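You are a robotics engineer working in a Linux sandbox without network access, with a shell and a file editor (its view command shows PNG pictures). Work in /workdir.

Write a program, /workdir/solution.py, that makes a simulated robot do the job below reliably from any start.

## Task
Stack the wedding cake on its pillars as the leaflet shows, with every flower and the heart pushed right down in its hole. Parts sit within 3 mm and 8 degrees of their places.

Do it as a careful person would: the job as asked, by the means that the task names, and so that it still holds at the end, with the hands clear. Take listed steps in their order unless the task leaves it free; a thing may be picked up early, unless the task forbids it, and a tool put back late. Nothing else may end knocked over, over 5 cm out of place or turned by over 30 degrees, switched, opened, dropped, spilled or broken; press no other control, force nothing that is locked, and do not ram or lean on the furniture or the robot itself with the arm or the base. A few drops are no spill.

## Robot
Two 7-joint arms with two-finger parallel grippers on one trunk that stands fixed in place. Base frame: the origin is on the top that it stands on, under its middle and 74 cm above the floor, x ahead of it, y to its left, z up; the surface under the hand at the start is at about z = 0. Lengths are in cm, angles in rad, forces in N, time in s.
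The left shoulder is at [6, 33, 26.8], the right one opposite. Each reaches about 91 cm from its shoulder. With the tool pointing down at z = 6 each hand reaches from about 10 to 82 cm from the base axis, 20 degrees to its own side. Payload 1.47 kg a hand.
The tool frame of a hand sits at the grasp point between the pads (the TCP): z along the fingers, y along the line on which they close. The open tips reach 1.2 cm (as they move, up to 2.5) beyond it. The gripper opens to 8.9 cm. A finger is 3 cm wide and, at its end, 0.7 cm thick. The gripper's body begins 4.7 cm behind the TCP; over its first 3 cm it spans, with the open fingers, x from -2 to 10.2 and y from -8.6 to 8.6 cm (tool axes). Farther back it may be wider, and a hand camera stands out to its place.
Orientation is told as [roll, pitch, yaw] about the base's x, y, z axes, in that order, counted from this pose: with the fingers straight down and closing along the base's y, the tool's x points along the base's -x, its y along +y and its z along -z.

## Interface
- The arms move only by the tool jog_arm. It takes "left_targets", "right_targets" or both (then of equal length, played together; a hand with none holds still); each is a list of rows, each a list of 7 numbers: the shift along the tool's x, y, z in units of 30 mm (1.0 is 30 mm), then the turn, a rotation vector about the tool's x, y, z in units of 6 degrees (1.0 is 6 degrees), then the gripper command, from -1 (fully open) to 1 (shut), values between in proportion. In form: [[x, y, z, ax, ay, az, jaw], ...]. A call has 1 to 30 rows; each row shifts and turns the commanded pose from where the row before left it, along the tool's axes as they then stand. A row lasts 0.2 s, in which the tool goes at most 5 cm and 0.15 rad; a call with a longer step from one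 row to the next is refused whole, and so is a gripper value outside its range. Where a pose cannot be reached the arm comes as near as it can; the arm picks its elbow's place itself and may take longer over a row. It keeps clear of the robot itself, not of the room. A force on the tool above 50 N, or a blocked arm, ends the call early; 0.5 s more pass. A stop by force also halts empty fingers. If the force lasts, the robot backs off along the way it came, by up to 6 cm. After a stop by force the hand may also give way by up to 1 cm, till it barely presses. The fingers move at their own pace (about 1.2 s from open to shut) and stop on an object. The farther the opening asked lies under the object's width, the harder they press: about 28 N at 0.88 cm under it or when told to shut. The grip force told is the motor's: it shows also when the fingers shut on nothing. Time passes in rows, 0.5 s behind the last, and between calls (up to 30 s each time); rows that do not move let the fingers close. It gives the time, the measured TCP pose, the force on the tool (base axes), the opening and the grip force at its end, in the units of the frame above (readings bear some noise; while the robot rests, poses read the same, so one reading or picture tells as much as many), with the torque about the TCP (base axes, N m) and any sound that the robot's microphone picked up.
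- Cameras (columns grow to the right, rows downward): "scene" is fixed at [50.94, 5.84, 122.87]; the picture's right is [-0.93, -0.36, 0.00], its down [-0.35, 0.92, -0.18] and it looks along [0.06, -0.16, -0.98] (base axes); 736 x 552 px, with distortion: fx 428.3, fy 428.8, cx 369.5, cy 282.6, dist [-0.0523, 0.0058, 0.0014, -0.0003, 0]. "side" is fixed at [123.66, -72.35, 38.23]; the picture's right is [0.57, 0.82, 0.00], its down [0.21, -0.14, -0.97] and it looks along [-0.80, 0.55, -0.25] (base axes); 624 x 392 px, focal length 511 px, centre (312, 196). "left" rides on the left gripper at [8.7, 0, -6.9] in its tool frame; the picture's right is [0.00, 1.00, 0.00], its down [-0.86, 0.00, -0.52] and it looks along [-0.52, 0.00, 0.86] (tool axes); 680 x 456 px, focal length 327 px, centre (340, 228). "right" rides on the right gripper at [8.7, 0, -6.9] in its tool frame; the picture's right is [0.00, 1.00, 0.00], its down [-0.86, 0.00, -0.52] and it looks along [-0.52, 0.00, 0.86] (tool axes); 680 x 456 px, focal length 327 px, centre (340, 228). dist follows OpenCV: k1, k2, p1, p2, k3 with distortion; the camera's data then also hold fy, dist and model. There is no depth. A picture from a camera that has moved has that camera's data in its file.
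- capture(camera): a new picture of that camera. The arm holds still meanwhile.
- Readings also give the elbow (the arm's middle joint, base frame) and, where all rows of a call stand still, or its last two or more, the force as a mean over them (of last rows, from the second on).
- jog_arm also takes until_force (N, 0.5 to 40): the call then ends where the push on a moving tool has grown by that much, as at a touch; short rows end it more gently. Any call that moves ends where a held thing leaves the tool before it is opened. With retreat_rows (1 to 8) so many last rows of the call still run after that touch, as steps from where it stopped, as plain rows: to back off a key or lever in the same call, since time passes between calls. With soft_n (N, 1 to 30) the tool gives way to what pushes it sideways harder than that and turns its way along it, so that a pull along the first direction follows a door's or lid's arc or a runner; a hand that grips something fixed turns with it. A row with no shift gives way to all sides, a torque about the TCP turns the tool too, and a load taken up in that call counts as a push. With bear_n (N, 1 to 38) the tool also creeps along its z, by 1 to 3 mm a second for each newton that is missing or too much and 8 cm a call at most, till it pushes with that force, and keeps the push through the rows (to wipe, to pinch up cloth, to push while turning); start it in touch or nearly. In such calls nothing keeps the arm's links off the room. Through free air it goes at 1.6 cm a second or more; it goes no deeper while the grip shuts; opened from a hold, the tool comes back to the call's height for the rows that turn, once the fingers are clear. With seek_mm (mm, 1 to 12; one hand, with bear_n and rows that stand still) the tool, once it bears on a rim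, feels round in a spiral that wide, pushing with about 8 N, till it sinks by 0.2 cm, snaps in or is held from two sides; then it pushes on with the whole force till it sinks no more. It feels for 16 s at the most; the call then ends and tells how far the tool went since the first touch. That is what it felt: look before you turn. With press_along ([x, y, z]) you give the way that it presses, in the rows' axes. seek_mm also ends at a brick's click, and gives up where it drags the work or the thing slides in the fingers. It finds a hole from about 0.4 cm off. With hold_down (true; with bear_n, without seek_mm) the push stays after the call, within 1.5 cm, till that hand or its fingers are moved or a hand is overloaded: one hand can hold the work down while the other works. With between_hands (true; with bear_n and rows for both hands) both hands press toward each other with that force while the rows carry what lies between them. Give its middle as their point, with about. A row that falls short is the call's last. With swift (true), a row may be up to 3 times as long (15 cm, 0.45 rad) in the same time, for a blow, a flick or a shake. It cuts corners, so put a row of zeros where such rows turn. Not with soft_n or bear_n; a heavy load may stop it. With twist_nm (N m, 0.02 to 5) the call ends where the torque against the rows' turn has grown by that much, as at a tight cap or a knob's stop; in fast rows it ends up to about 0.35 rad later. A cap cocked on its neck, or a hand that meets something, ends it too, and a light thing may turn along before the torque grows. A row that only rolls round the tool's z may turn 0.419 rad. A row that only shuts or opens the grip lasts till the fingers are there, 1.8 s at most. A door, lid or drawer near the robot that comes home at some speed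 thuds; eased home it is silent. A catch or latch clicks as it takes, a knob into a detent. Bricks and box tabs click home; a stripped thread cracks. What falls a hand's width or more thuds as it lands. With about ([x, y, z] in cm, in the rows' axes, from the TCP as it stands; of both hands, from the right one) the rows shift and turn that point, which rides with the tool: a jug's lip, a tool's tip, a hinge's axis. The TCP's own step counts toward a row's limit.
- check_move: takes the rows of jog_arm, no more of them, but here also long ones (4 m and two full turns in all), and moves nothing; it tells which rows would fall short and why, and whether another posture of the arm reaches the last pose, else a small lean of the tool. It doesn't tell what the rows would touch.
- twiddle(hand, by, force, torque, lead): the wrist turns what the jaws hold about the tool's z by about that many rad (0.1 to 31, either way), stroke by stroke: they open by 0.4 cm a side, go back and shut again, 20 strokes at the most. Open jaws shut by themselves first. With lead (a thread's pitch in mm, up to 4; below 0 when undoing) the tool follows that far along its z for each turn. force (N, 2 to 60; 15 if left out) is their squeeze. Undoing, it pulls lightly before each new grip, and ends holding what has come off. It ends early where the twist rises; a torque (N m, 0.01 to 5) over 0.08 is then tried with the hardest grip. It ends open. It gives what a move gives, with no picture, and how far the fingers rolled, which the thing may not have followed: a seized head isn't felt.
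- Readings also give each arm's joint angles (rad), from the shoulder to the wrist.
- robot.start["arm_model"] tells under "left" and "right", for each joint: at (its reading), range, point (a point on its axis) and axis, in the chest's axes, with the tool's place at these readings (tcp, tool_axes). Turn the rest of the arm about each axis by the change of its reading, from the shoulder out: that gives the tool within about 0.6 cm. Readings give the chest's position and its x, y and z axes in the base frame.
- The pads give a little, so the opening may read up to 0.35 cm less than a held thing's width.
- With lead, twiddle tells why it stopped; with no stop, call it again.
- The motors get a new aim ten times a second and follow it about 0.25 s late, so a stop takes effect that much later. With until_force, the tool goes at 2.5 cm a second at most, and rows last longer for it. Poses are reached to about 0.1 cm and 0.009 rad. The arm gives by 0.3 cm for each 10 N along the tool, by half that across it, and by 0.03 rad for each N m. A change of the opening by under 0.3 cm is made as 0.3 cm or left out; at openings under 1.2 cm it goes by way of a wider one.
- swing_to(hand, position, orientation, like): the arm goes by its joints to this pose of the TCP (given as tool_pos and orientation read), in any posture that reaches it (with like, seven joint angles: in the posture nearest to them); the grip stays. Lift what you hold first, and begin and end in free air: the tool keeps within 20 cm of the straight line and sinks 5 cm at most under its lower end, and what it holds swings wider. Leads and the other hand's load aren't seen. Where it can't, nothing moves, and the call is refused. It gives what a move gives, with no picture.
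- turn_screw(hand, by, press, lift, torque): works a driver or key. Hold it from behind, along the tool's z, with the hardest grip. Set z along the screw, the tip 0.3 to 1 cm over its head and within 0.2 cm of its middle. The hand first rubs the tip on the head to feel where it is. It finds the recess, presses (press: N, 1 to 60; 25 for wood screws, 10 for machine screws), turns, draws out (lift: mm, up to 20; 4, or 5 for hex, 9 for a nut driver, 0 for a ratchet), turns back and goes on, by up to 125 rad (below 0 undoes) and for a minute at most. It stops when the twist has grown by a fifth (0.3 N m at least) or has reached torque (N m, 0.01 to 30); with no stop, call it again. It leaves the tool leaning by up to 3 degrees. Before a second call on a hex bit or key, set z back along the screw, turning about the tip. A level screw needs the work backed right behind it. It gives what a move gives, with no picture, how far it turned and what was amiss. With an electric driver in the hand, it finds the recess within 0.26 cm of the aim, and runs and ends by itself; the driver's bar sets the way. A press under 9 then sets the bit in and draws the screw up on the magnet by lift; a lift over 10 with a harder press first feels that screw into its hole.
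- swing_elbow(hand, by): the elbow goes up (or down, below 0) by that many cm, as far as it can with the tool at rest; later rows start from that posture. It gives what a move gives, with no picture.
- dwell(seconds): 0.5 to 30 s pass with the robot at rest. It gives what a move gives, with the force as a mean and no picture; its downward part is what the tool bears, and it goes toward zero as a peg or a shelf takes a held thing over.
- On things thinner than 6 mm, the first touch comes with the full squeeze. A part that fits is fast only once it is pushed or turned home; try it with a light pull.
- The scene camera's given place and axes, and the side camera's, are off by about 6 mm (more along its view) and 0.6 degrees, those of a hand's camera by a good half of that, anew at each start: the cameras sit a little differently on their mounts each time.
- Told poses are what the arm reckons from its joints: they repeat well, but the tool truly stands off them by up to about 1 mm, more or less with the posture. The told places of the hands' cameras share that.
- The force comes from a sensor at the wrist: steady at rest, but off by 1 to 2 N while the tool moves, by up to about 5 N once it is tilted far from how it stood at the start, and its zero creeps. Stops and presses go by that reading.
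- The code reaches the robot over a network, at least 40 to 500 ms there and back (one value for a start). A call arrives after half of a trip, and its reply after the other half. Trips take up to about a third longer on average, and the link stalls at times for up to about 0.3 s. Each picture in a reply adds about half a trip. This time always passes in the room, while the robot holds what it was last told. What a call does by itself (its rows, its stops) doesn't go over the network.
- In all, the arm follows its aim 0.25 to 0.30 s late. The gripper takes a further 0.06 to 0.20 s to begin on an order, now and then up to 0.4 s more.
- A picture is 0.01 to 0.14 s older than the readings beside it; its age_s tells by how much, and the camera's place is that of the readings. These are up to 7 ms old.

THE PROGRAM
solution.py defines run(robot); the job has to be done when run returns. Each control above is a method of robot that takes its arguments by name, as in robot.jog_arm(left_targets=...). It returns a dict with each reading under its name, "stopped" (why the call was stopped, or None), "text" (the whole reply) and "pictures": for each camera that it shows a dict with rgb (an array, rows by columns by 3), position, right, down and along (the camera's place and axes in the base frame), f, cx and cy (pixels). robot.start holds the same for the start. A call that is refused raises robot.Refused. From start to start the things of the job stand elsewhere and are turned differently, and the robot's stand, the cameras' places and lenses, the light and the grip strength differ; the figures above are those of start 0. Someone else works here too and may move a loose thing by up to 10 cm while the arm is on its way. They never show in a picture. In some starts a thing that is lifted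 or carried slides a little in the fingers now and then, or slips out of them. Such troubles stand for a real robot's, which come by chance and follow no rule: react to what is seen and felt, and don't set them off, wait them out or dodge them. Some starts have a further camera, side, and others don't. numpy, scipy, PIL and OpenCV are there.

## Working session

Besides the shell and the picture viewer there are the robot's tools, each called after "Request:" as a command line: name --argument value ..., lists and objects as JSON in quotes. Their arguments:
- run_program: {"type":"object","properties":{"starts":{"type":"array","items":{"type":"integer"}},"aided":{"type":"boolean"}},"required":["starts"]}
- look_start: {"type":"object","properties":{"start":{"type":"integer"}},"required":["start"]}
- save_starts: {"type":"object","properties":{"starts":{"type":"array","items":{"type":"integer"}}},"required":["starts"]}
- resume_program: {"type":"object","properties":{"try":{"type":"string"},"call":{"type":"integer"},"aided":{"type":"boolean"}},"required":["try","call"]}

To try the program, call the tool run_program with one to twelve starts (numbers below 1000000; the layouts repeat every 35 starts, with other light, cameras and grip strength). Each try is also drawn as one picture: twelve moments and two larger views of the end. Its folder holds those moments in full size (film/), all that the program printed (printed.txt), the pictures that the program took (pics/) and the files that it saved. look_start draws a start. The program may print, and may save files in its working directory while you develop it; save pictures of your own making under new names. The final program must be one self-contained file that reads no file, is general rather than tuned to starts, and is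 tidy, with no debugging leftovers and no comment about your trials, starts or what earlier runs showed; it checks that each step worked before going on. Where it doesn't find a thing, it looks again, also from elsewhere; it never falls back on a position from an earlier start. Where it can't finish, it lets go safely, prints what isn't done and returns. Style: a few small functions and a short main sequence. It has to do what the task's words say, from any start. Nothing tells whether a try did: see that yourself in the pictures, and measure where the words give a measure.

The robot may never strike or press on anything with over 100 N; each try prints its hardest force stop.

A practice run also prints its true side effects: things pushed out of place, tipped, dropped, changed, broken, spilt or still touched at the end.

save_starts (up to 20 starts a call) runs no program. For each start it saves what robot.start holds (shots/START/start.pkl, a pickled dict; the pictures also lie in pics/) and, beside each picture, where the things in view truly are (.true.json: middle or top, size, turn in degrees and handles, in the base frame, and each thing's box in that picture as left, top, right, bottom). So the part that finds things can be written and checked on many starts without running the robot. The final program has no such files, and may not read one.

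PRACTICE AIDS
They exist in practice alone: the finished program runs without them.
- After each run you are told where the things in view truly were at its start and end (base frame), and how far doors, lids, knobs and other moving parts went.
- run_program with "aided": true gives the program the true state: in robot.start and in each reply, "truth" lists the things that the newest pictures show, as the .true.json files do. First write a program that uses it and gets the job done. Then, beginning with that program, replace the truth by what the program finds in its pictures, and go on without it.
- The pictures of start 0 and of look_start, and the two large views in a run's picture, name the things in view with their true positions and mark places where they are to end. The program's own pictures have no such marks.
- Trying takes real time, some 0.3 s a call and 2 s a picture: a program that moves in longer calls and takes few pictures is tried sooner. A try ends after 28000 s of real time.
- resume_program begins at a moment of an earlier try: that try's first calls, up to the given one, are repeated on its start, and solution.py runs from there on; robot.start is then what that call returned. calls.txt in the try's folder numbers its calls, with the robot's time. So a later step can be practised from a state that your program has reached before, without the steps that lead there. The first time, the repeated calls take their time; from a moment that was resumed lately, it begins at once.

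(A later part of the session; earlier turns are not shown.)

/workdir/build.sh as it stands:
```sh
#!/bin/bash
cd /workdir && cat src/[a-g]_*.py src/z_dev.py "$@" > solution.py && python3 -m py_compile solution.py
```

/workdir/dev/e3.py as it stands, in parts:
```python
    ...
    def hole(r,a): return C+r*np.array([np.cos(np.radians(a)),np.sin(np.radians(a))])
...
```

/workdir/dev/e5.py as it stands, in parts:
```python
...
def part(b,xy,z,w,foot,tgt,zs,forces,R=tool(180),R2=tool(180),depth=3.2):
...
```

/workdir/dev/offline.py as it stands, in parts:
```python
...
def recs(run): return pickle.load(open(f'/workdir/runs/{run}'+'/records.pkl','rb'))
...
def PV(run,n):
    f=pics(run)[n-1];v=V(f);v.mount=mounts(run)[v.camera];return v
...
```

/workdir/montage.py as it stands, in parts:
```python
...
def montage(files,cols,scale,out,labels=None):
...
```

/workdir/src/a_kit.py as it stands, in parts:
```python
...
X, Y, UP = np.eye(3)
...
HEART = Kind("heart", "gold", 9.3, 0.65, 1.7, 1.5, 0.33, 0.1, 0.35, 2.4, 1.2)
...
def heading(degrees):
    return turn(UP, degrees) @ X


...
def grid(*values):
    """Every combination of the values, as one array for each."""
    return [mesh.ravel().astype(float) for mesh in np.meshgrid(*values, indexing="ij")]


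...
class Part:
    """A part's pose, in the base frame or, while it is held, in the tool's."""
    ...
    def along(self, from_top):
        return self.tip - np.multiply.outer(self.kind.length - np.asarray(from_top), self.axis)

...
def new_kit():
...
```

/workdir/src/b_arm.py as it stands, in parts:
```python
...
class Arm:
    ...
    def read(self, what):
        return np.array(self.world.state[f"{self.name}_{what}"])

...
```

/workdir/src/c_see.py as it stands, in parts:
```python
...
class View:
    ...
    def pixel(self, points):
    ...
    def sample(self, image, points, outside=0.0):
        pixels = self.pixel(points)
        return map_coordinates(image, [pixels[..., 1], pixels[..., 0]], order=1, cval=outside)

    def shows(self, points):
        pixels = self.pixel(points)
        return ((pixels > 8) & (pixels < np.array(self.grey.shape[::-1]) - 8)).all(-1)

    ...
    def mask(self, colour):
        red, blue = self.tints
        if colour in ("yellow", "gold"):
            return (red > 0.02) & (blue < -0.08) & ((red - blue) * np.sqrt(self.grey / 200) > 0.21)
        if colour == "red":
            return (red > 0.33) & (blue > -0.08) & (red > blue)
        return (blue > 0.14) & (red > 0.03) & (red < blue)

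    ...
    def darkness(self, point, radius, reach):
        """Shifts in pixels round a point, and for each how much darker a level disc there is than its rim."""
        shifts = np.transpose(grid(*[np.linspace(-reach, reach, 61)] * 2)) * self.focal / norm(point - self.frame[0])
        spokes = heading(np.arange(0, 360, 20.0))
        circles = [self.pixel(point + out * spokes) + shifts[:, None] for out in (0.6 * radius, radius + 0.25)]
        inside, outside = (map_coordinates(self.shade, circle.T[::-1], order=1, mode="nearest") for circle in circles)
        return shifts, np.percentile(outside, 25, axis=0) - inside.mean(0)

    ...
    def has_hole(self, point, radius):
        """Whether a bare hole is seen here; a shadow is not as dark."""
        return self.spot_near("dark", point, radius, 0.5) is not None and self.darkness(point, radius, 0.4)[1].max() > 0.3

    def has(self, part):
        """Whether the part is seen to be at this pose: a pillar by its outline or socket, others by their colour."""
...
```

Request:
run_program --starts '[65424,961506,420021,560021,350021,560016,749389,883560]' --aided true

```text
start 65424: the program ran to its end; ended at 82 s after 41 calls; force stops 0; side effects: none; picture: runs/035_start65424/film.png
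truly, at the start (base frame, cm): bottom cake tier middle [44.6, -10.1, 4.4], turned 136.0 degrees; large sugar rose middle [69.4, -36.6, 3.6], turned 135.0 degrees; large sugar rose middle [65.2, -32.4, 3.6], turned 135.0 degrees; large sugar rose middle [61.0, -28.1, 3.6], turned 135.0 degrees; long cake pillar middle [65.5, -40.6, 7.4], turned 135.0 degrees; long cake pillar middle [61.2, -36.3, 7.4], turned 135.0 degrees; long cake pillar middle [57.0, -32.1, 7.4], turned 135.0 degrees; middle cake tier middle [22.2, 7.5, 7.0], turned 134.0 degrees; small sugar rose middle [73.4, -32.7, 3.4], turned 135.0 degrees; small sugar rose middle [69.2, -28.4, 3.4], turned 135.0 degrees; small sugar rose middle [64.9, -24.2, 3.4], turned 135.0 degrees; short cake pillar middle [60.7, -19.9, 6.6], turned 135.0 degrees; short cake pillar middle [56.7, -23.9, 6.6], turned 135.0 degrees; short cake pillar middle [52.7, -27.9, 6.6], turned 135.0 degrees; top cake tier middle [24.9, 27.6, 6.7], turned 134.0 degrees; yellow sugar daisy middle [77.4, -28.7, 3.2], turned 135.0 degrees
truly, at the end (base frame, cm): bottom cake tier middle [44.6, -10.1, 4.4], turned 136.0 degrees; large sugar rose middle [69.4, -36.6, 3.6], turned 135.0 degrees; large sugar rose middle [65.2, -32.4, 3.6], turned 135.0 degrees; large sugar rose middle [61.0, -28.1, 3.6], turned 135.0 degrees; long cake pillar middle [65.5, -40.6, 7.4], turned 135.0 degrees; long cake pillar middle [61.2, -36.3, 7.4], turned 135.0 degrees; long cake pillar middle [57.0, -32.1, 7.4], turned 135.0 degrees; middle cake tier middle [22.2, 7.5, 7.0], turned 134.0 degrees; small sugar rose middle [73.4, -32.7, 3.4], turned 135.0 degrees; small sugar rose middle [69.2, -28.4, 3.4], turned 135.0 degrees; small sugar rose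 middle [64.9, -24.2, 3.4], turned 135.0 degrees; short cake pillar middle [60.7, -19.9, 6.6], turned 135.0 degrees; short cake pillar middle [56.7, -23.9, 6.6], turned 135.0 degrees; short cake pillar middle [52.7, -27.9, 6.6], turned 135.0 degrees; top cake tier middle [24.9, 27.6, 6.7], turned 134.0 degrees; yellow sugar daisy middle [77.4, -28.7, 3.2], turned 135.0 degrees
[12, 13]

start 961506: the program ran to its end; ended at 91 s after 41 calls; force stops 0; side effects: none; picture: runs/035_start961506/film.png
truly, at the start (base frame, cm): bottom cake tier middle [35.4, -9.8, 4.4], turned 136.0 degrees; large sugar rose middle [62.4, -36.6, 3.6], turned 135.0 degrees; large sugar rose middle [58.1, -32.4, 3.6], turned 135.0 degrees; large sugar rose middle [53.9, -28.1, 3.6], turned 135.0 degrees; long cake pillar middle [58.4, -40.6, 7.4], turned 135.0 degrees; long cake pillar middle [54.2, -36.3, 7.4], turned 135.0 degrees; long cake pillar middle [49.9, -32.1, 7.4], turned 135.0 degrees; middle cake tier middle [16.6, 6.9, 7.0], turned 136.0 degrees; small sugar rose middle [66.3, -32.7, 3.4], turned 135.0 degrees; small sugar rose middle [62.1, -28.4, 3.4], turned 135.0 degrees; small sugar rose middle [57.8, -24.2, 3.4], turned 135.0 degrees; short cake pillar middle [53.6, -19.9, 6.6], turned 135.0 degrees; short cake pillar middle [49.6, -23.9, 6.6], turned 135.0 degrees; short cake pillar middle [45.7, -27.9, 6.6], turned 135.0 degrees; top cake tier middle [19.6, 26.7, 6.7], turned 134.0 degrees; yellow sugar daisy middle [57.2, -10.7, 2.0], turned 59.0 degrees
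truly, at the end (base frame, cm): bottom cake tier middle [35.4, -9.8, 4.4], turned 136.0 degrees; large sugar rose middle [62.4, -36.6, 3.6], turned 135.0 degrees; large sugar rose middle [58.1, -32.4, 3.6], turned 135.0 degrees; large sugar rose middle [53.9, -28.1, 3.6], turned 135.0 degrees; long cake pillar middle [58.4, -40.6, 7.4], turned 135.0 degrees; long cake pillar middle [54.2, -36.3, 7.4], turned 135.0 degrees; long cake pillar middle [49.9, -32.1, 7.4], turned 135.0 degrees; middle cake tier middle [16.6, 6.9, 7.0], turned 136.0 degrees; small sugar rose middle [66.3, -32.7, 3.4], turned 135.0 degrees; small sugar rose middle [62.1, -28.4, 3.4], turned 135.0 degrees; small sugar rose middle [57.8, -24.2, 3.4], turned 135.0 degrees; short cake pillar middle [53.6, -19.9, 6.6], turned 135.0 degrees; short cake pillar middle [49.6, -23.9, 6.6], turned 135.0 degrees; short cake pillar middle [45.7, -27.9, 6.6], turned 135.0 degrees; top cake tier middle [19.6, 26.7, 6.7], turned 134.0 degrees; yellow sugar daisy middle [57.2, -10.7, 2.0], turned 59.0 degrees
[14, 15]

start 420021: the program ran to its end; ended at 88 s after 42 calls; force stops 0; side effects: none; picture: runs/035_start420021/film.png
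truly, at the start (base frame, cm): bottom cake tier middle [35.4, -9.8, 4.4], turned 136.0 degrees; large sugar rose middle [62.4, -36.6, 3.6], turned 135.0 degrees; large sugar rose middle [58.1, -32.4, 3.6], turned 135.0 degrees; large sugar rose middle [53.9, -28.1, 3.6], turned 135.0 degrees; long cake pillar middle [58.4, -40.6, 7.4], turned 135.0 degrees; long cake pillar middle [54.2, -36.3, 7.4], turned 135.0 degrees; long cake pillar middle [49.9, -32.1, 7.4], turned 135.0 degrees; middle cake tier middle [16.6, 6.9, 7.0], turned 136.0 degrees; small sugar rose middle [66.3, -32.7, 3.4], turned 135.0 degrees; small sugar rose middle [62.1, -28.4, 3.4], turned 135.0 degrees; small sugar rose middle [57.8, -24.2, 3.4], turned 135.0 degrees; short cake pillar middle [53.6, -19.9, 6.6], turned 135.0 degrees; short cake pillar middle [49.6, -23.9, 6.6], turned 135.0 degrees; short cake pillar middle [45.7, -27.9, 6.6], turned 135.0 degrees; top cake tier middle [19.6, 26.7, 6.7], turned 134.0 degrees; yellow sugar daisy middle [57.2, -10.7, 2.0], turned 59.0 degrees
truly, at the end (base frame, cm): bottom cake tier middle [35.4, -9.8, 4.4], turned 136.0 degrees; large sugar rose middle [62.4, -36.6, 3.6], turned 135.0 degrees; large sugar rose middle [58.1, -32.4, 3.6], turned 135.0 degrees; large sugar rose middle [53.9, -28.1, 3.6], turned 135.0 degrees; long cake pillar middle [58.4, -40.6, 7.4], turned 135.0 degrees; long cake pillar middle [54.2, -36.3, 7.4], turned 135.0 degrees; long cake pillar middle [49.9, -32.1, 7.4], turned 135.0 degrees; middle cake tier middle [16.6, 6.9, 7.0], turned 136.0 degrees; small sugar rose middle [66.3, -32.7, 3.4], turned 135.0 degrees; small sugar rose middle [62.1, -28.4, 3.4], turned 135.0 degrees; small sugar rose middle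 [57.8, -24.2, 3.4], turned 135.0 degrees; short cake pillar middle [53.6, -19.9, 6.6], turned 135.0 degrees; short cake pillar middle [49.6, -23.9, 6.6], turned 135.0 degrees; short cake pillar middle [45.7, -27.9, 6.6], turned 135.0 degrees; top cake tier middle [19.6, 26.7, 6.7], turned 134.0 degrees; yellow sugar daisy middle [57.2, -10.7, 2.0], turned 59.0 degrees
[14, 15]

start 560021: the program ran to its end; ended at 88 s after 41 calls; force stops 0; side effects: none; picture: runs/035_start560021/film.png
truly, at the start (base frame, cm): bottom cake tier middle [35.4, -9.8, 4.4], turned 136.0 degrees; large sugar rose middle [62.4, -36.6, 3.6], turned 135.0 degrees; large sugar rose middle [58.1, -32.4, 3.6], turned 135.0 degrees; large sugar rose middle [53.9, -28.1, 3.6], turned 135.0 degrees; long cake pillar middle [58.4, -40.6, 7.4], turned 135.0 degrees; long cake pillar middle [54.2, -36.3, 7.4], turned 135.0 degrees; long cake pillar middle [49.9, -32.1, 7.4], turned 135.0 degrees; middle cake tier middle [16.6, 6.9, 7.0], turned 136.0 degrees; small sugar rose middle [66.3, -32.7, 3.4], turned 135.0 degrees; small sugar rose middle [62.1, -28.4, 3.4], turned 135.0 degrees; small sugar rose middle [57.8, -24.2, 3.4], turned 135.0 degrees; short cake pillar middle [53.6, -19.9, 6.6], turned 135.0 degrees; short cake pillar middle [49.6, -23.9, 6.6], turned 135.0 degrees; short cake pillar middle [45.7, -27.9, 6.6], turned 135.0 degrees; top cake tier middle [19.6, 26.7, 6.7], turned 134.0 degrees; yellow sugar daisy middle [57.2, -10.7, 2.0], turned 59.0 degrees
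truly, at the end (base frame, cm): bottom cake tier middle [35.4, -9.8, 4.4], turned 136.0 degrees; large sugar rose middle [62.4, -36.6, 3.6], turned 135.0 degrees; large sugar rose middle [58.1, -32.4, 3.6], turned 135.0 degrees; large sugar rose middle [53.9, -28.1, 3.6], turned 135.0 degrees; long cake pillar middle [58.4, -40.6, 7.4], turned 135.0 degrees; long cake pillar middle [54.2, -36.3, 7.4], turned 135.0 degrees; long cake pillar middle [49.9, -32.1, 7.4], turned 135.0 degrees; middle cake tier middle [16.6, 6.9, 7.0], turned 136.0 degrees; small sugar rose middle [66.3, -32.7, 3.4], turned 135.0 degrees; small sugar rose middle [62.1, -28.4, 3.4], turned 135.0 degrees; small sugar rose middle [57.8, -24.2, 3.4], turned 135.0 degrees; short cake pillar middle [53.6, -19.9, 6.6], turned 135.0 degrees; short cake pillar middle [49.6, -23.9, 6.6], turned 135.0 degrees; short cake pillar middle [45.7, -27.9, 6.6], turned 135.0 degrees; top cake tier middle [19.6, 26.7, 6.7], turned 134.0 degrees; yellow sugar daisy middle [57.2, -10.7, 2.0], turned 59.0 degrees
[14, 15]

start 350021: the program ran to its end; ended at 85 s after 42 calls; force stops 0; side effects: none; picture: runs/035_start350021/film.png
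truly, at the start (base frame, cm): bottom cake tier middle [35.4, -9.8, 4.4], turned 136.0 degrees; large sugar rose middle [62.4, -36.6, 3.6], turned 135.0 degrees; large sugar rose middle [58.1, -32.4, 3.6], turned 135.0 degrees; large sugar rose middle [53.9, -28.1, 3.6], turned 135.0 degrees; long cake pillar middle [58.4, -40.6, 7.4], turned 135.0 degrees; long cake pillar middle [54.2, -36.3, 7.4], turned 135.0 degrees; long cake pillar middle [49.9, -32.1, 7.4], turned 135.0 degrees; middle cake tier middle [16.6, 6.9, 7.0], turned 136.0 degrees; small sugar rose middle [66.3, -32.7, 3.4], turned 135.0 degrees; small sugar rose middle [62.1, -28.4, 3.4], turned 135.0 degrees; small sugar rose middle [57.8, -24.2, 3.4], turned 135.0 degrees; short cake pillar middle [53.6, -19.9, 6.6], turned 135.0 degrees; short cake pillar middle [49.6, -23.9, 6.6], turned 135.0 degrees; short cake pillar middle [45.7, -27.9, 6.6], turned 135.0 degrees; top cake tier middle [19.6, 26.7, 6.7], turned 134.0 degrees; yellow sugar daisy middle [57.2, -10.7, 2.0], turned 59.0 degrees
truly, at the end (base frame, cm): bottom cake tier middle [35.4, -9.8, 4.4], turned 136.0 degrees; large sugar rose middle [62.4, -36.6, 3.6], turned 135.0 degrees; large sugar rose middle [58.1, -32.4, 3.6], turned 135.0 degrees; large sugar rose middle [53.9, -28.1, 3.6], turned 135.0 degrees; long cake pillar middle [58.4, -40.6, 7.4], turned 135.0 degrees; long cake pillar middle [54.2, -36.3, 7.4], turned 135.0 degrees; long cake pillar middle [49.9, -32.1, 7.4], turned 135.0 degrees; middle cake tier middle [16.6, 6.9, 7.0], turned 136.0 degrees; small sugar rose middle [66.3, -32.7, 3.4], turned 135.0 degrees; small sugar rose middle [62.1, -28.4, 3.4], turned 135.0 degrees; small sugar rose middle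 [57.8, -24.2, 3.4], turned 135.0 degrees; short cake pillar middle [53.6, -19.9, 6.6], turned 135.0 degrees; short cake pillar middle [49.6, -23.9, 6.6], turned 135.0 degrees; short cake pillar middle [45.7, -27.9, 6.6], turned 135.0 degrees; top cake tier middle [19.6, 26.7, 6.7], turned 134.0 degrees; yellow sugar daisy middle [57.2, -10.7, 2.0], turned 59.0 degrees
[14, 15]

start 560016: the program ran to its end; ended at 89 s after 42 calls; force stops 0; side effects: none; picture: runs/035_start560016/film.png
truly, at the start (base frame, cm): bottom cake tier middle [41.5, -11.5, 4.4], turned 131.0 degrees; large sugar rose middle [65.9, -40.2, 3.6], turned 135.0 degrees; large sugar rose middle [61.7, -35.9, 3.6], turned 135.0 degrees; large sugar rose middle [57.4, -31.7, 3.6], turned 135.0 degrees; long cake pillar middle [61.9, -44.1, 7.4], turned 135.0 degrees; long cake pillar middle [57.7, -39.9, 7.4], turned 135.0 degrees; long cake pillar middle [53.5, -35.6, 7.4], turned 135.0 degrees; middle cake tier middle [19.9, 3.4, 7.0], turned 139.0 degrees; small sugar rose middle [69.9, -36.2, 3.4], turned 135.0 degrees; small sugar rose middle [65.6, -32.0, 3.4], turned 135.0 degrees; small sugar rose middle [61.4, -27.7, 3.4], turned 135.0 degrees; short cake pillar middle [57.1, -23.5, 6.6], turned 135.0 degrees; short cake pillar middle [53.2, -27.4, 6.6], turned 135.0 degrees; short cake pillar middle [49.2, -31.4, 6.6], turned 135.0 degrees; top cake tier middle [20.8, 23.6, 6.7], turned 139.0 degrees; yellow sugar daisy middle [73.8, -32.2, 3.2], turned 135.0 degrees
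truly, at the end (base frame, cm): bottom cake tier middle [41.5, -11.5, 4.4], turned 131.0 degrees; large sugar rose middle [65.9, -40.2, 3.6], turned 135.0 degrees; large sugar rose middle [61.7, -35.9, 3.6], turned 135.0 degrees; large sugar rose middle [57.4, -31.7, 3.6], turned 135.0 degrees; long cake pillar middle [61.9, -44.1, 7.4], turned 135.0 degrees; long cake pillar middle [57.7, -39.9, 7.4], turned 135.0 degrees; long cake pillar middle [53.5, -35.6, 7.4], turned 135.0 degrees; middle cake tier middle [19.9, 3.4, 7.0], turned 139.0 degrees; small sugar rose middle [69.9, -36.2, 3.4], turned 135.0 degrees; small sugar rose middle [65.6, -32.0, 3.4], turned 135.0 degrees; small sugar rose middle [61.4, -27.7, 3.4], turned 135.0 degrees; short cake pillar middle [57.1, -23.5, 6.6], turned 135.0 degrees; short cake pillar middle [53.2, -27.4, 6.6], turned 135.0 degrees; short cake pillar middle [49.2, -31.4, 6.6], turned 135.0 degrees; top cake tier middle [20.8, 23.6, 6.7], turned 139.0 degrees; yellow sugar daisy middle [73.8, -32.2, 3.2], turned 135.0 degrees
[12]

start 749389: the program ran to its end; ended at 101 s after 42 calls; force stops 0; side effects: none; picture: runs/035_start749389/film.png
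truly, at the start (base frame, cm): bottom cake tier middle [44.5, -9.9, 4.4], turned 139.0 degrees; large sugar rose middle [69.4, -36.6, 3.6], turned 135.0 degrees; large sugar rose middle [65.2, -32.4, 3.6], turned 135.0 degrees; large sugar rose middle [61.0, -28.1, 3.6], turned 135.0 degrees; long cake pillar middle [65.5, -40.6, 7.4], turned 135.0 degrees; long cake pillar middle [61.2, -36.3, 7.4], turned 135.0 degrees; long cake pillar middle [57.0, -32.1, 7.4], turned 135.0 degrees; middle cake tier middle [24.5, 8.0, 7.0], turned 139.0 degrees; small sugar rose middle [73.4, -32.7, 3.4], turned 135.0 degrees; small sugar rose middle [69.2, -28.4, 3.4], turned 135.0 degrees; small sugar rose middle [64.9, -24.2, 3.4], turned 135.0 degrees; short cake pillar middle [60.7, -19.9, 6.6], turned 135.0 degrees; short cake pillar middle [56.7, -23.9, 6.6], turned 135.0 degrees; short cake pillar middle [52.7, -27.9, 6.6], turned 135.0 degrees; top cake tier middle [25.5, 28.3, 6.7], turned 139.0 degrees; yellow sugar daisy middle [77.4, -28.7, 3.2], turned 135.0 degrees
truly, at the end (base frame, cm): bottom cake tier middle [44.5, -9.9, 4.4], turned 139.0 degrees; large sugar rose middle [69.4, -36.6, 3.6], turned 135.0 degrees; large sugar rose middle [65.2, -32.4, 3.6], turned 135.0 degrees; large sugar rose middle [61.0, -28.1, 3.6], turned 135.0 degrees; long cake pillar middle [65.5, -40.6, 7.4], turned 135.0 degrees; long cake pillar middle [61.2, -36.3, 7.4], turned 135.0 degrees; long cake pillar middle [57.0, -32.1, 7.4], turned 135.0 degrees; middle cake tier middle [24.5, 8.0, 7.0], turned 139.0 degrees; small sugar rose middle [73.4, -32.7, 3.4], turned 135.0 degrees; small sugar rose middle [69.2, -28.4, 3.4], turned 135.0 degrees; small sugar rose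 middle [64.9, -24.2, 3.4], turned 135.0 degrees; short cake pillar middle [60.7, -19.9, 6.6], turned 135.0 degrees; short cake pillar middle [56.7, -23.9, 6.6], turned 135.0 degrees; short cake pillar middle [52.7, -27.9, 6.6], turned 135.0 degrees; top cake tier middle [25.5, 28.3, 6.7], turned 139.0 degrees; yellow sugar daisy middle [77.4, -28.7, 3.2], turned 135.0 degrees
[14]

start 883560: the program ran to its end; ended at 85 s after 41 calls; force stops 0; side effects: none; picture: runs/035_start883560/film.png
truly, at the start (base frame, cm): bottom cake tier middle [48.5, -4.8, 4.4], turned -126.0 degrees; large sugar rose middle [69.4, -36.6, 3.6], turned 135.0 degrees; large sugar rose middle [65.2, -32.4, 3.6], turned 135.0 degrees; large sugar rose middle [61.0, -28.1, 3.6], turned 135.0 degrees; long cake pillar middle [65.5, -40.6, 7.4], turned 135.0 degrees; long cake pillar middle [61.2, -36.3, 7.4], turned 135.0 degrees; long cake pillar middle [57.0, -32.1, 7.4], turned 135.0 degrees; middle cake tier middle [22.7, 7.1, 7.0], turned 137.0 degrees; small sugar rose middle [73.4, -32.7, 3.4], turned 135.0 degrees; small sugar rose middle [69.2, -28.4, 3.4], turned 135.0 degrees; small sugar rose middle [64.9, -24.2, 3.4], turned 135.0 degrees; short cake pillar middle [60.7, -19.9, 6.6], turned 135.0 degrees; short cake pillar middle [56.7, -23.9, 6.6], turned 135.0 degrees; short cake pillar middle [52.7, -27.9, 6.6], turned 135.0 degrees; top cake tier middle [24.3, 27.3, 6.7], turned 137.0 degrees; yellow sugar daisy middle [77.4, -28.7, 3.2], turned 135.0 degrees
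truly, at the end (base frame, cm): bottom cake tier middle [48.5, -4.8, 4.4], turned -126.0 degrees; large sugar rose middle [69.4, -36.6, 3.6], turned 135.0 degrees; large sugar rose middle [65.2, -32.4, 3.6], turned 135.0 degrees; large sugar rose middle [61.0, -28.1, 3.6], turned 135.0 degrees; long cake pillar middle [65.5, -40.6, 7.4], turned 135.0 degrees; long cake pillar middle [61.2, -36.3, 7.4], turned 135.0 degrees; long cake pillar middle [57.0, -32.1, 7.4], turned 135.0 degrees; middle cake tier middle [22.7, 7.1, 7.0], turned 137.0 degrees; small sugar rose middle [73.4, -32.7, 3.4], turned 135.0 degrees; small sugar rose middle [69.2, -28.4, 3.4], turned 135.0 degrees; small sugar rose middle [64.9, -24.2, 3.4], turned 135.0 degrees; short cake pillar middle [60.7, -19.9, 6.6], turned 135.0 degrees; short cake pillar middle [56.7, -23.9, 6.6], turned 135.0 degrees; short cake pillar middle [52.7, -27.9, 6.6], turned 135.0 degrees; top cake tier middle [24.3, 27.3, 6.7], turned 137.0 degrees; yellow sugar daisy middle [77.4, -28.7, 3.2], turned 135.0 degrees
[]
```

```bash
cd /workdir && ./build.sh && cat > tmp/r7.py <<'E'
exec(open('/workdir/dev/offline.py').read())
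def rackviews():
    for d in sorted(glob.glob('/workdir/runs/035_*')):
        run=d.split('/')[-1];R=recs(run);n0,_,r=next(x for x in R if x[1][0]=='survey')
        rack,_=new_kit();rack.base,rack.yaw=r['holders'][0][:2]
        for n in [n0]+[x[0] for x in R if x[1][0]=='rackview']: yield run,n,rack,PV(run,n)
if __name__=='__main__':
    ims=[];lab=[]
    for run,n,rack,v in rackviews():
        p=rack.part(12);c=v.pixel(p.along(4));k=2;half=45;M=np.array([[k,0,k*(half-c[0])],[0,k,k*(half-c[1])]])
        im=cv2.warpAffine(np.ascontiguousarray(v.picture['rgb'][...,::-1]),M,(2*half*k,2*half*k),flags=cv2.INTER_CUBIC)
        for pt,col in((rack.hole(12),(0,0,255)),(p.head,(255,0,0))): cv2.circle(im,tuple(np.round(M@[*v.pixel(pt),1]).astype(int)),1,col,-1)
        ims.append(im);lab.append(f'{run[9:]} {"T" if v.has(p) else "-"}{"H" if v.has_hole(rack.hole(12),.35) else "-"}')
    montage(ims[:7]+ims[-7:]+ims[28:42],7,1,'/workdir/tmp/m.png',lab[:7]+lab[-7:]+lab[28:42]);print(lab)
E
python3 tmp/r7.py
```

```text
['350021 T-', '350021 T-', '350021 --', '350021 TH', '350021 --', '350021 T-', '350021 T-', '420021 T-', '420021 --', '420021 T-', '420021 TH', '420021 --', '420021 T-', '420021 T-', '560016 -H', '560016 T-', '560016 --', '560016 TH', '560016 -H', '560016 TH', '560016 T-', '560021 T-', '560021 T-', '560021 T-', '560021 TH', '560021 --', '560021 T-', '560021 T-', '65424 -H', '65424 T-', '65424 -H', '65424 T-', '65424 --', '65424 TH', '65424 T-', '749389 T-', '749389 --', '749389 TH', '749389 T-', '749389 --', '749389 T-', '749389 TH', '883560 --', '883560 T-', '883560 -H', '883560 TH', '883560 --', '883560 TH', '883560 T-', '961506 --', '961506 T-', '961506 --', '961506 TH', '961506 --', '961506 T-', '961506 T-']
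```

View /workdir/tmp/m.png

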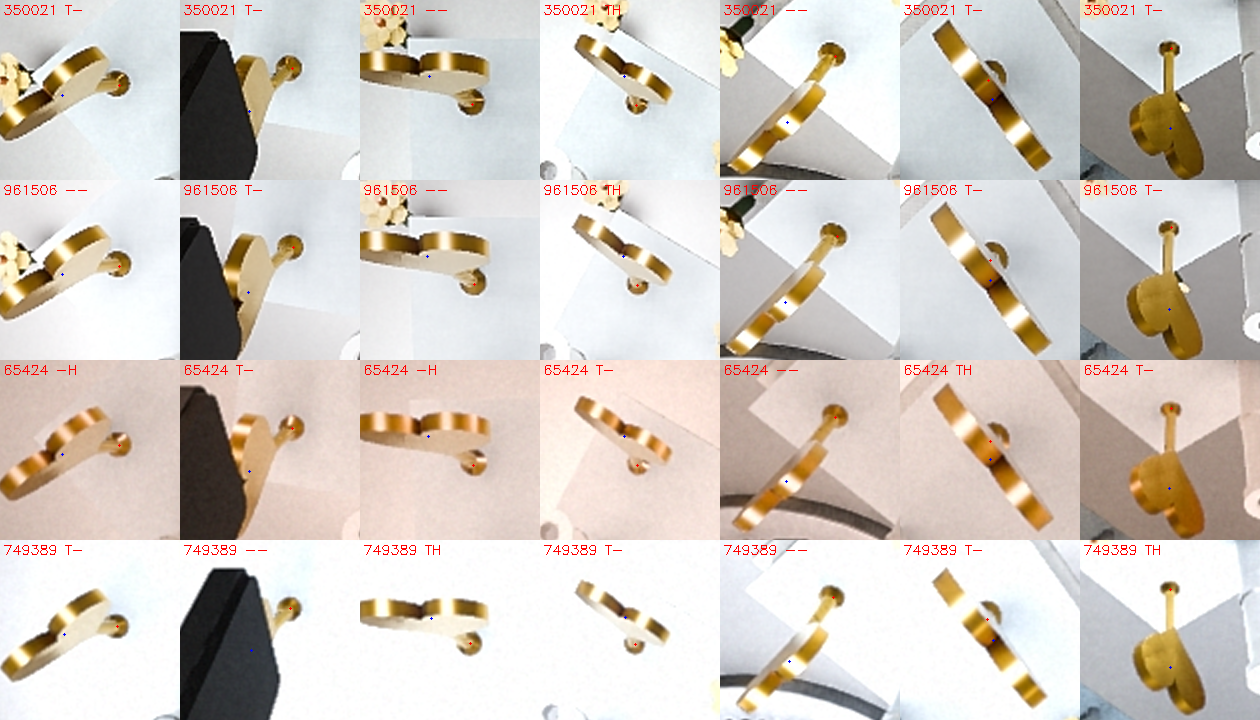

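```bash
cd /workdir && cat > tmp/r8.py <<'E'
exec(open('/workdir/tmp/r7.py').read().split("if __name__")[0])
def feats(v,p,hole):
    g=np.float32(v.mask('gold'))
    a,b=grid(np.linspace(0.2,2.6,7),np.linspace(-1.8,1.8,13))
    lobes=v.sample(g,p.along(a)+np.outer(b,np.cross(p.axis,p.face))).mean()
    axis=v.sample(g,p.along(np.linspace(1,6.8,20))).mean()
    gd=cv2.dilate(g,np.ones((5,5)))
    axisd=v.sample(gd,p.along(np.linspace(.5,6.8,20))).mean()
    ring=v.sample(g,hole+0.55*heading(np.arange(0,360,20.))).mean()
    return lobes,axis,axisd,ring,v.darkness(hole,.35,.4)[1].max()
pos=[];neg=[];negd=[];bare=[];stats={}
for run,n,rack,v in rackviews():
    p=rack.part(12);pos.append((*feats(v,p,rack.hole(12)),))
    empty=set(range(16))-set(next(x for x in recs(run) if x[1][0]=='survey')[2]['holders'][0][3])-{12}
    for k in empty:
        q=replace(p,tip=p.tip+rack.hole(k)-rack.hole(12))
        if v.shows(rack.hole(k)): neg.append(feats(v,q,rack.hole(k)))
    for k in range(16):
        if k!=12 and k not in empty:
            key=(rack.slots[k][0].name,v.has(rack.part(k)),bool(v.has_hole(rack.hole(k),rack.slots[k][0].hole)));stats[key]=stats.get(key,0)+1
for d in sorted(glob.glob('/workdir/runs/035_*')):
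    run=d.split('/')[-1];n0,_,r=next(x for x in recs(run) if x[1][0]=='survey');_,T=new_kit()
    for t,h in zip(T,r['holders'][1:]): t.base,t.yaw=h[:2]
    for n,t in zip(range(n0-6,n0),(T[0],T[1],T[1],T[2],T[0],T[0])):
        v=PV(run,n)
        for k in range(3+(t is T[2])): bare.append(feats(v,Part(HEART,t.hole(k)-2.4*UP,-UP,X),t.hole(k)))
np.set_printoptions(suppress=True,linewidth=150)
print('lobes axis axis-dilated ring contrast')
for nme,A in(('heart',pos),('empty rack slot',neg),('bare cake hole',bare)): print(nme,len(A));print(np.percentile(A,[0,3,10,50,90,97,100],axis=0).round(2).T)
print(sorted(stats.items()))
E
python3 tmp/r8.py
```

```text
lobes axis axis-dilated ring contrast
heart 56
[[0.   0.41 0.51 0.77 0.98 0.98 0.99]
 [0.24 0.29 0.38 0.69 1.   1.   1.  ]
 [0.52 0.59 0.65 0.97 1.   1.   1.  ]
 [0.01 0.05 0.14 0.46 0.62 0.8  0.86]
 [0.3  0.36 0.38 0.49 0.65 0.69 0.72]]
empty rack slot 70
[[0.   0.   0.   0.   0.   0.   0.17]
 [0.   0.   0.   0.   0.   0.   0.  ]
 [0.   0.   0.   0.   0.   0.   0.  ]
 [0.   0.   0.   0.   0.   0.   0.  ]
 [0.73 0.8  0.85 1.15 1.6  2.13 2.5 ]]
bare cake hole 152
[[0.   0.   0.   0.   0.   0.03 0.09]
 [0.   0.   0.   0.   0.17 0.23 0.4 ]
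 [0.   0.   0.   0.   0.27 0.35 0.64]
 [0.   0.   0.   0.   0.   0.   0.  ]
 [0.46 0.64 0.71 0.96 1.66 1.98 2.19]]
[(('daisy', False, False), 5), (('daisy', True, False), 92), (('daisy', True, True), 1), (('large rose', True, False), 168), (('long pillar', False, False), 20), (('long pillar', True, False), 135), (('long pillar', True, True), 13), (('short pillar', False, False), 14), (('short pillar', False, True), 1), (('short pillar', True, False), 130), (('short pillar', True, True), 23), (('small rose', True, False), 168)]
```

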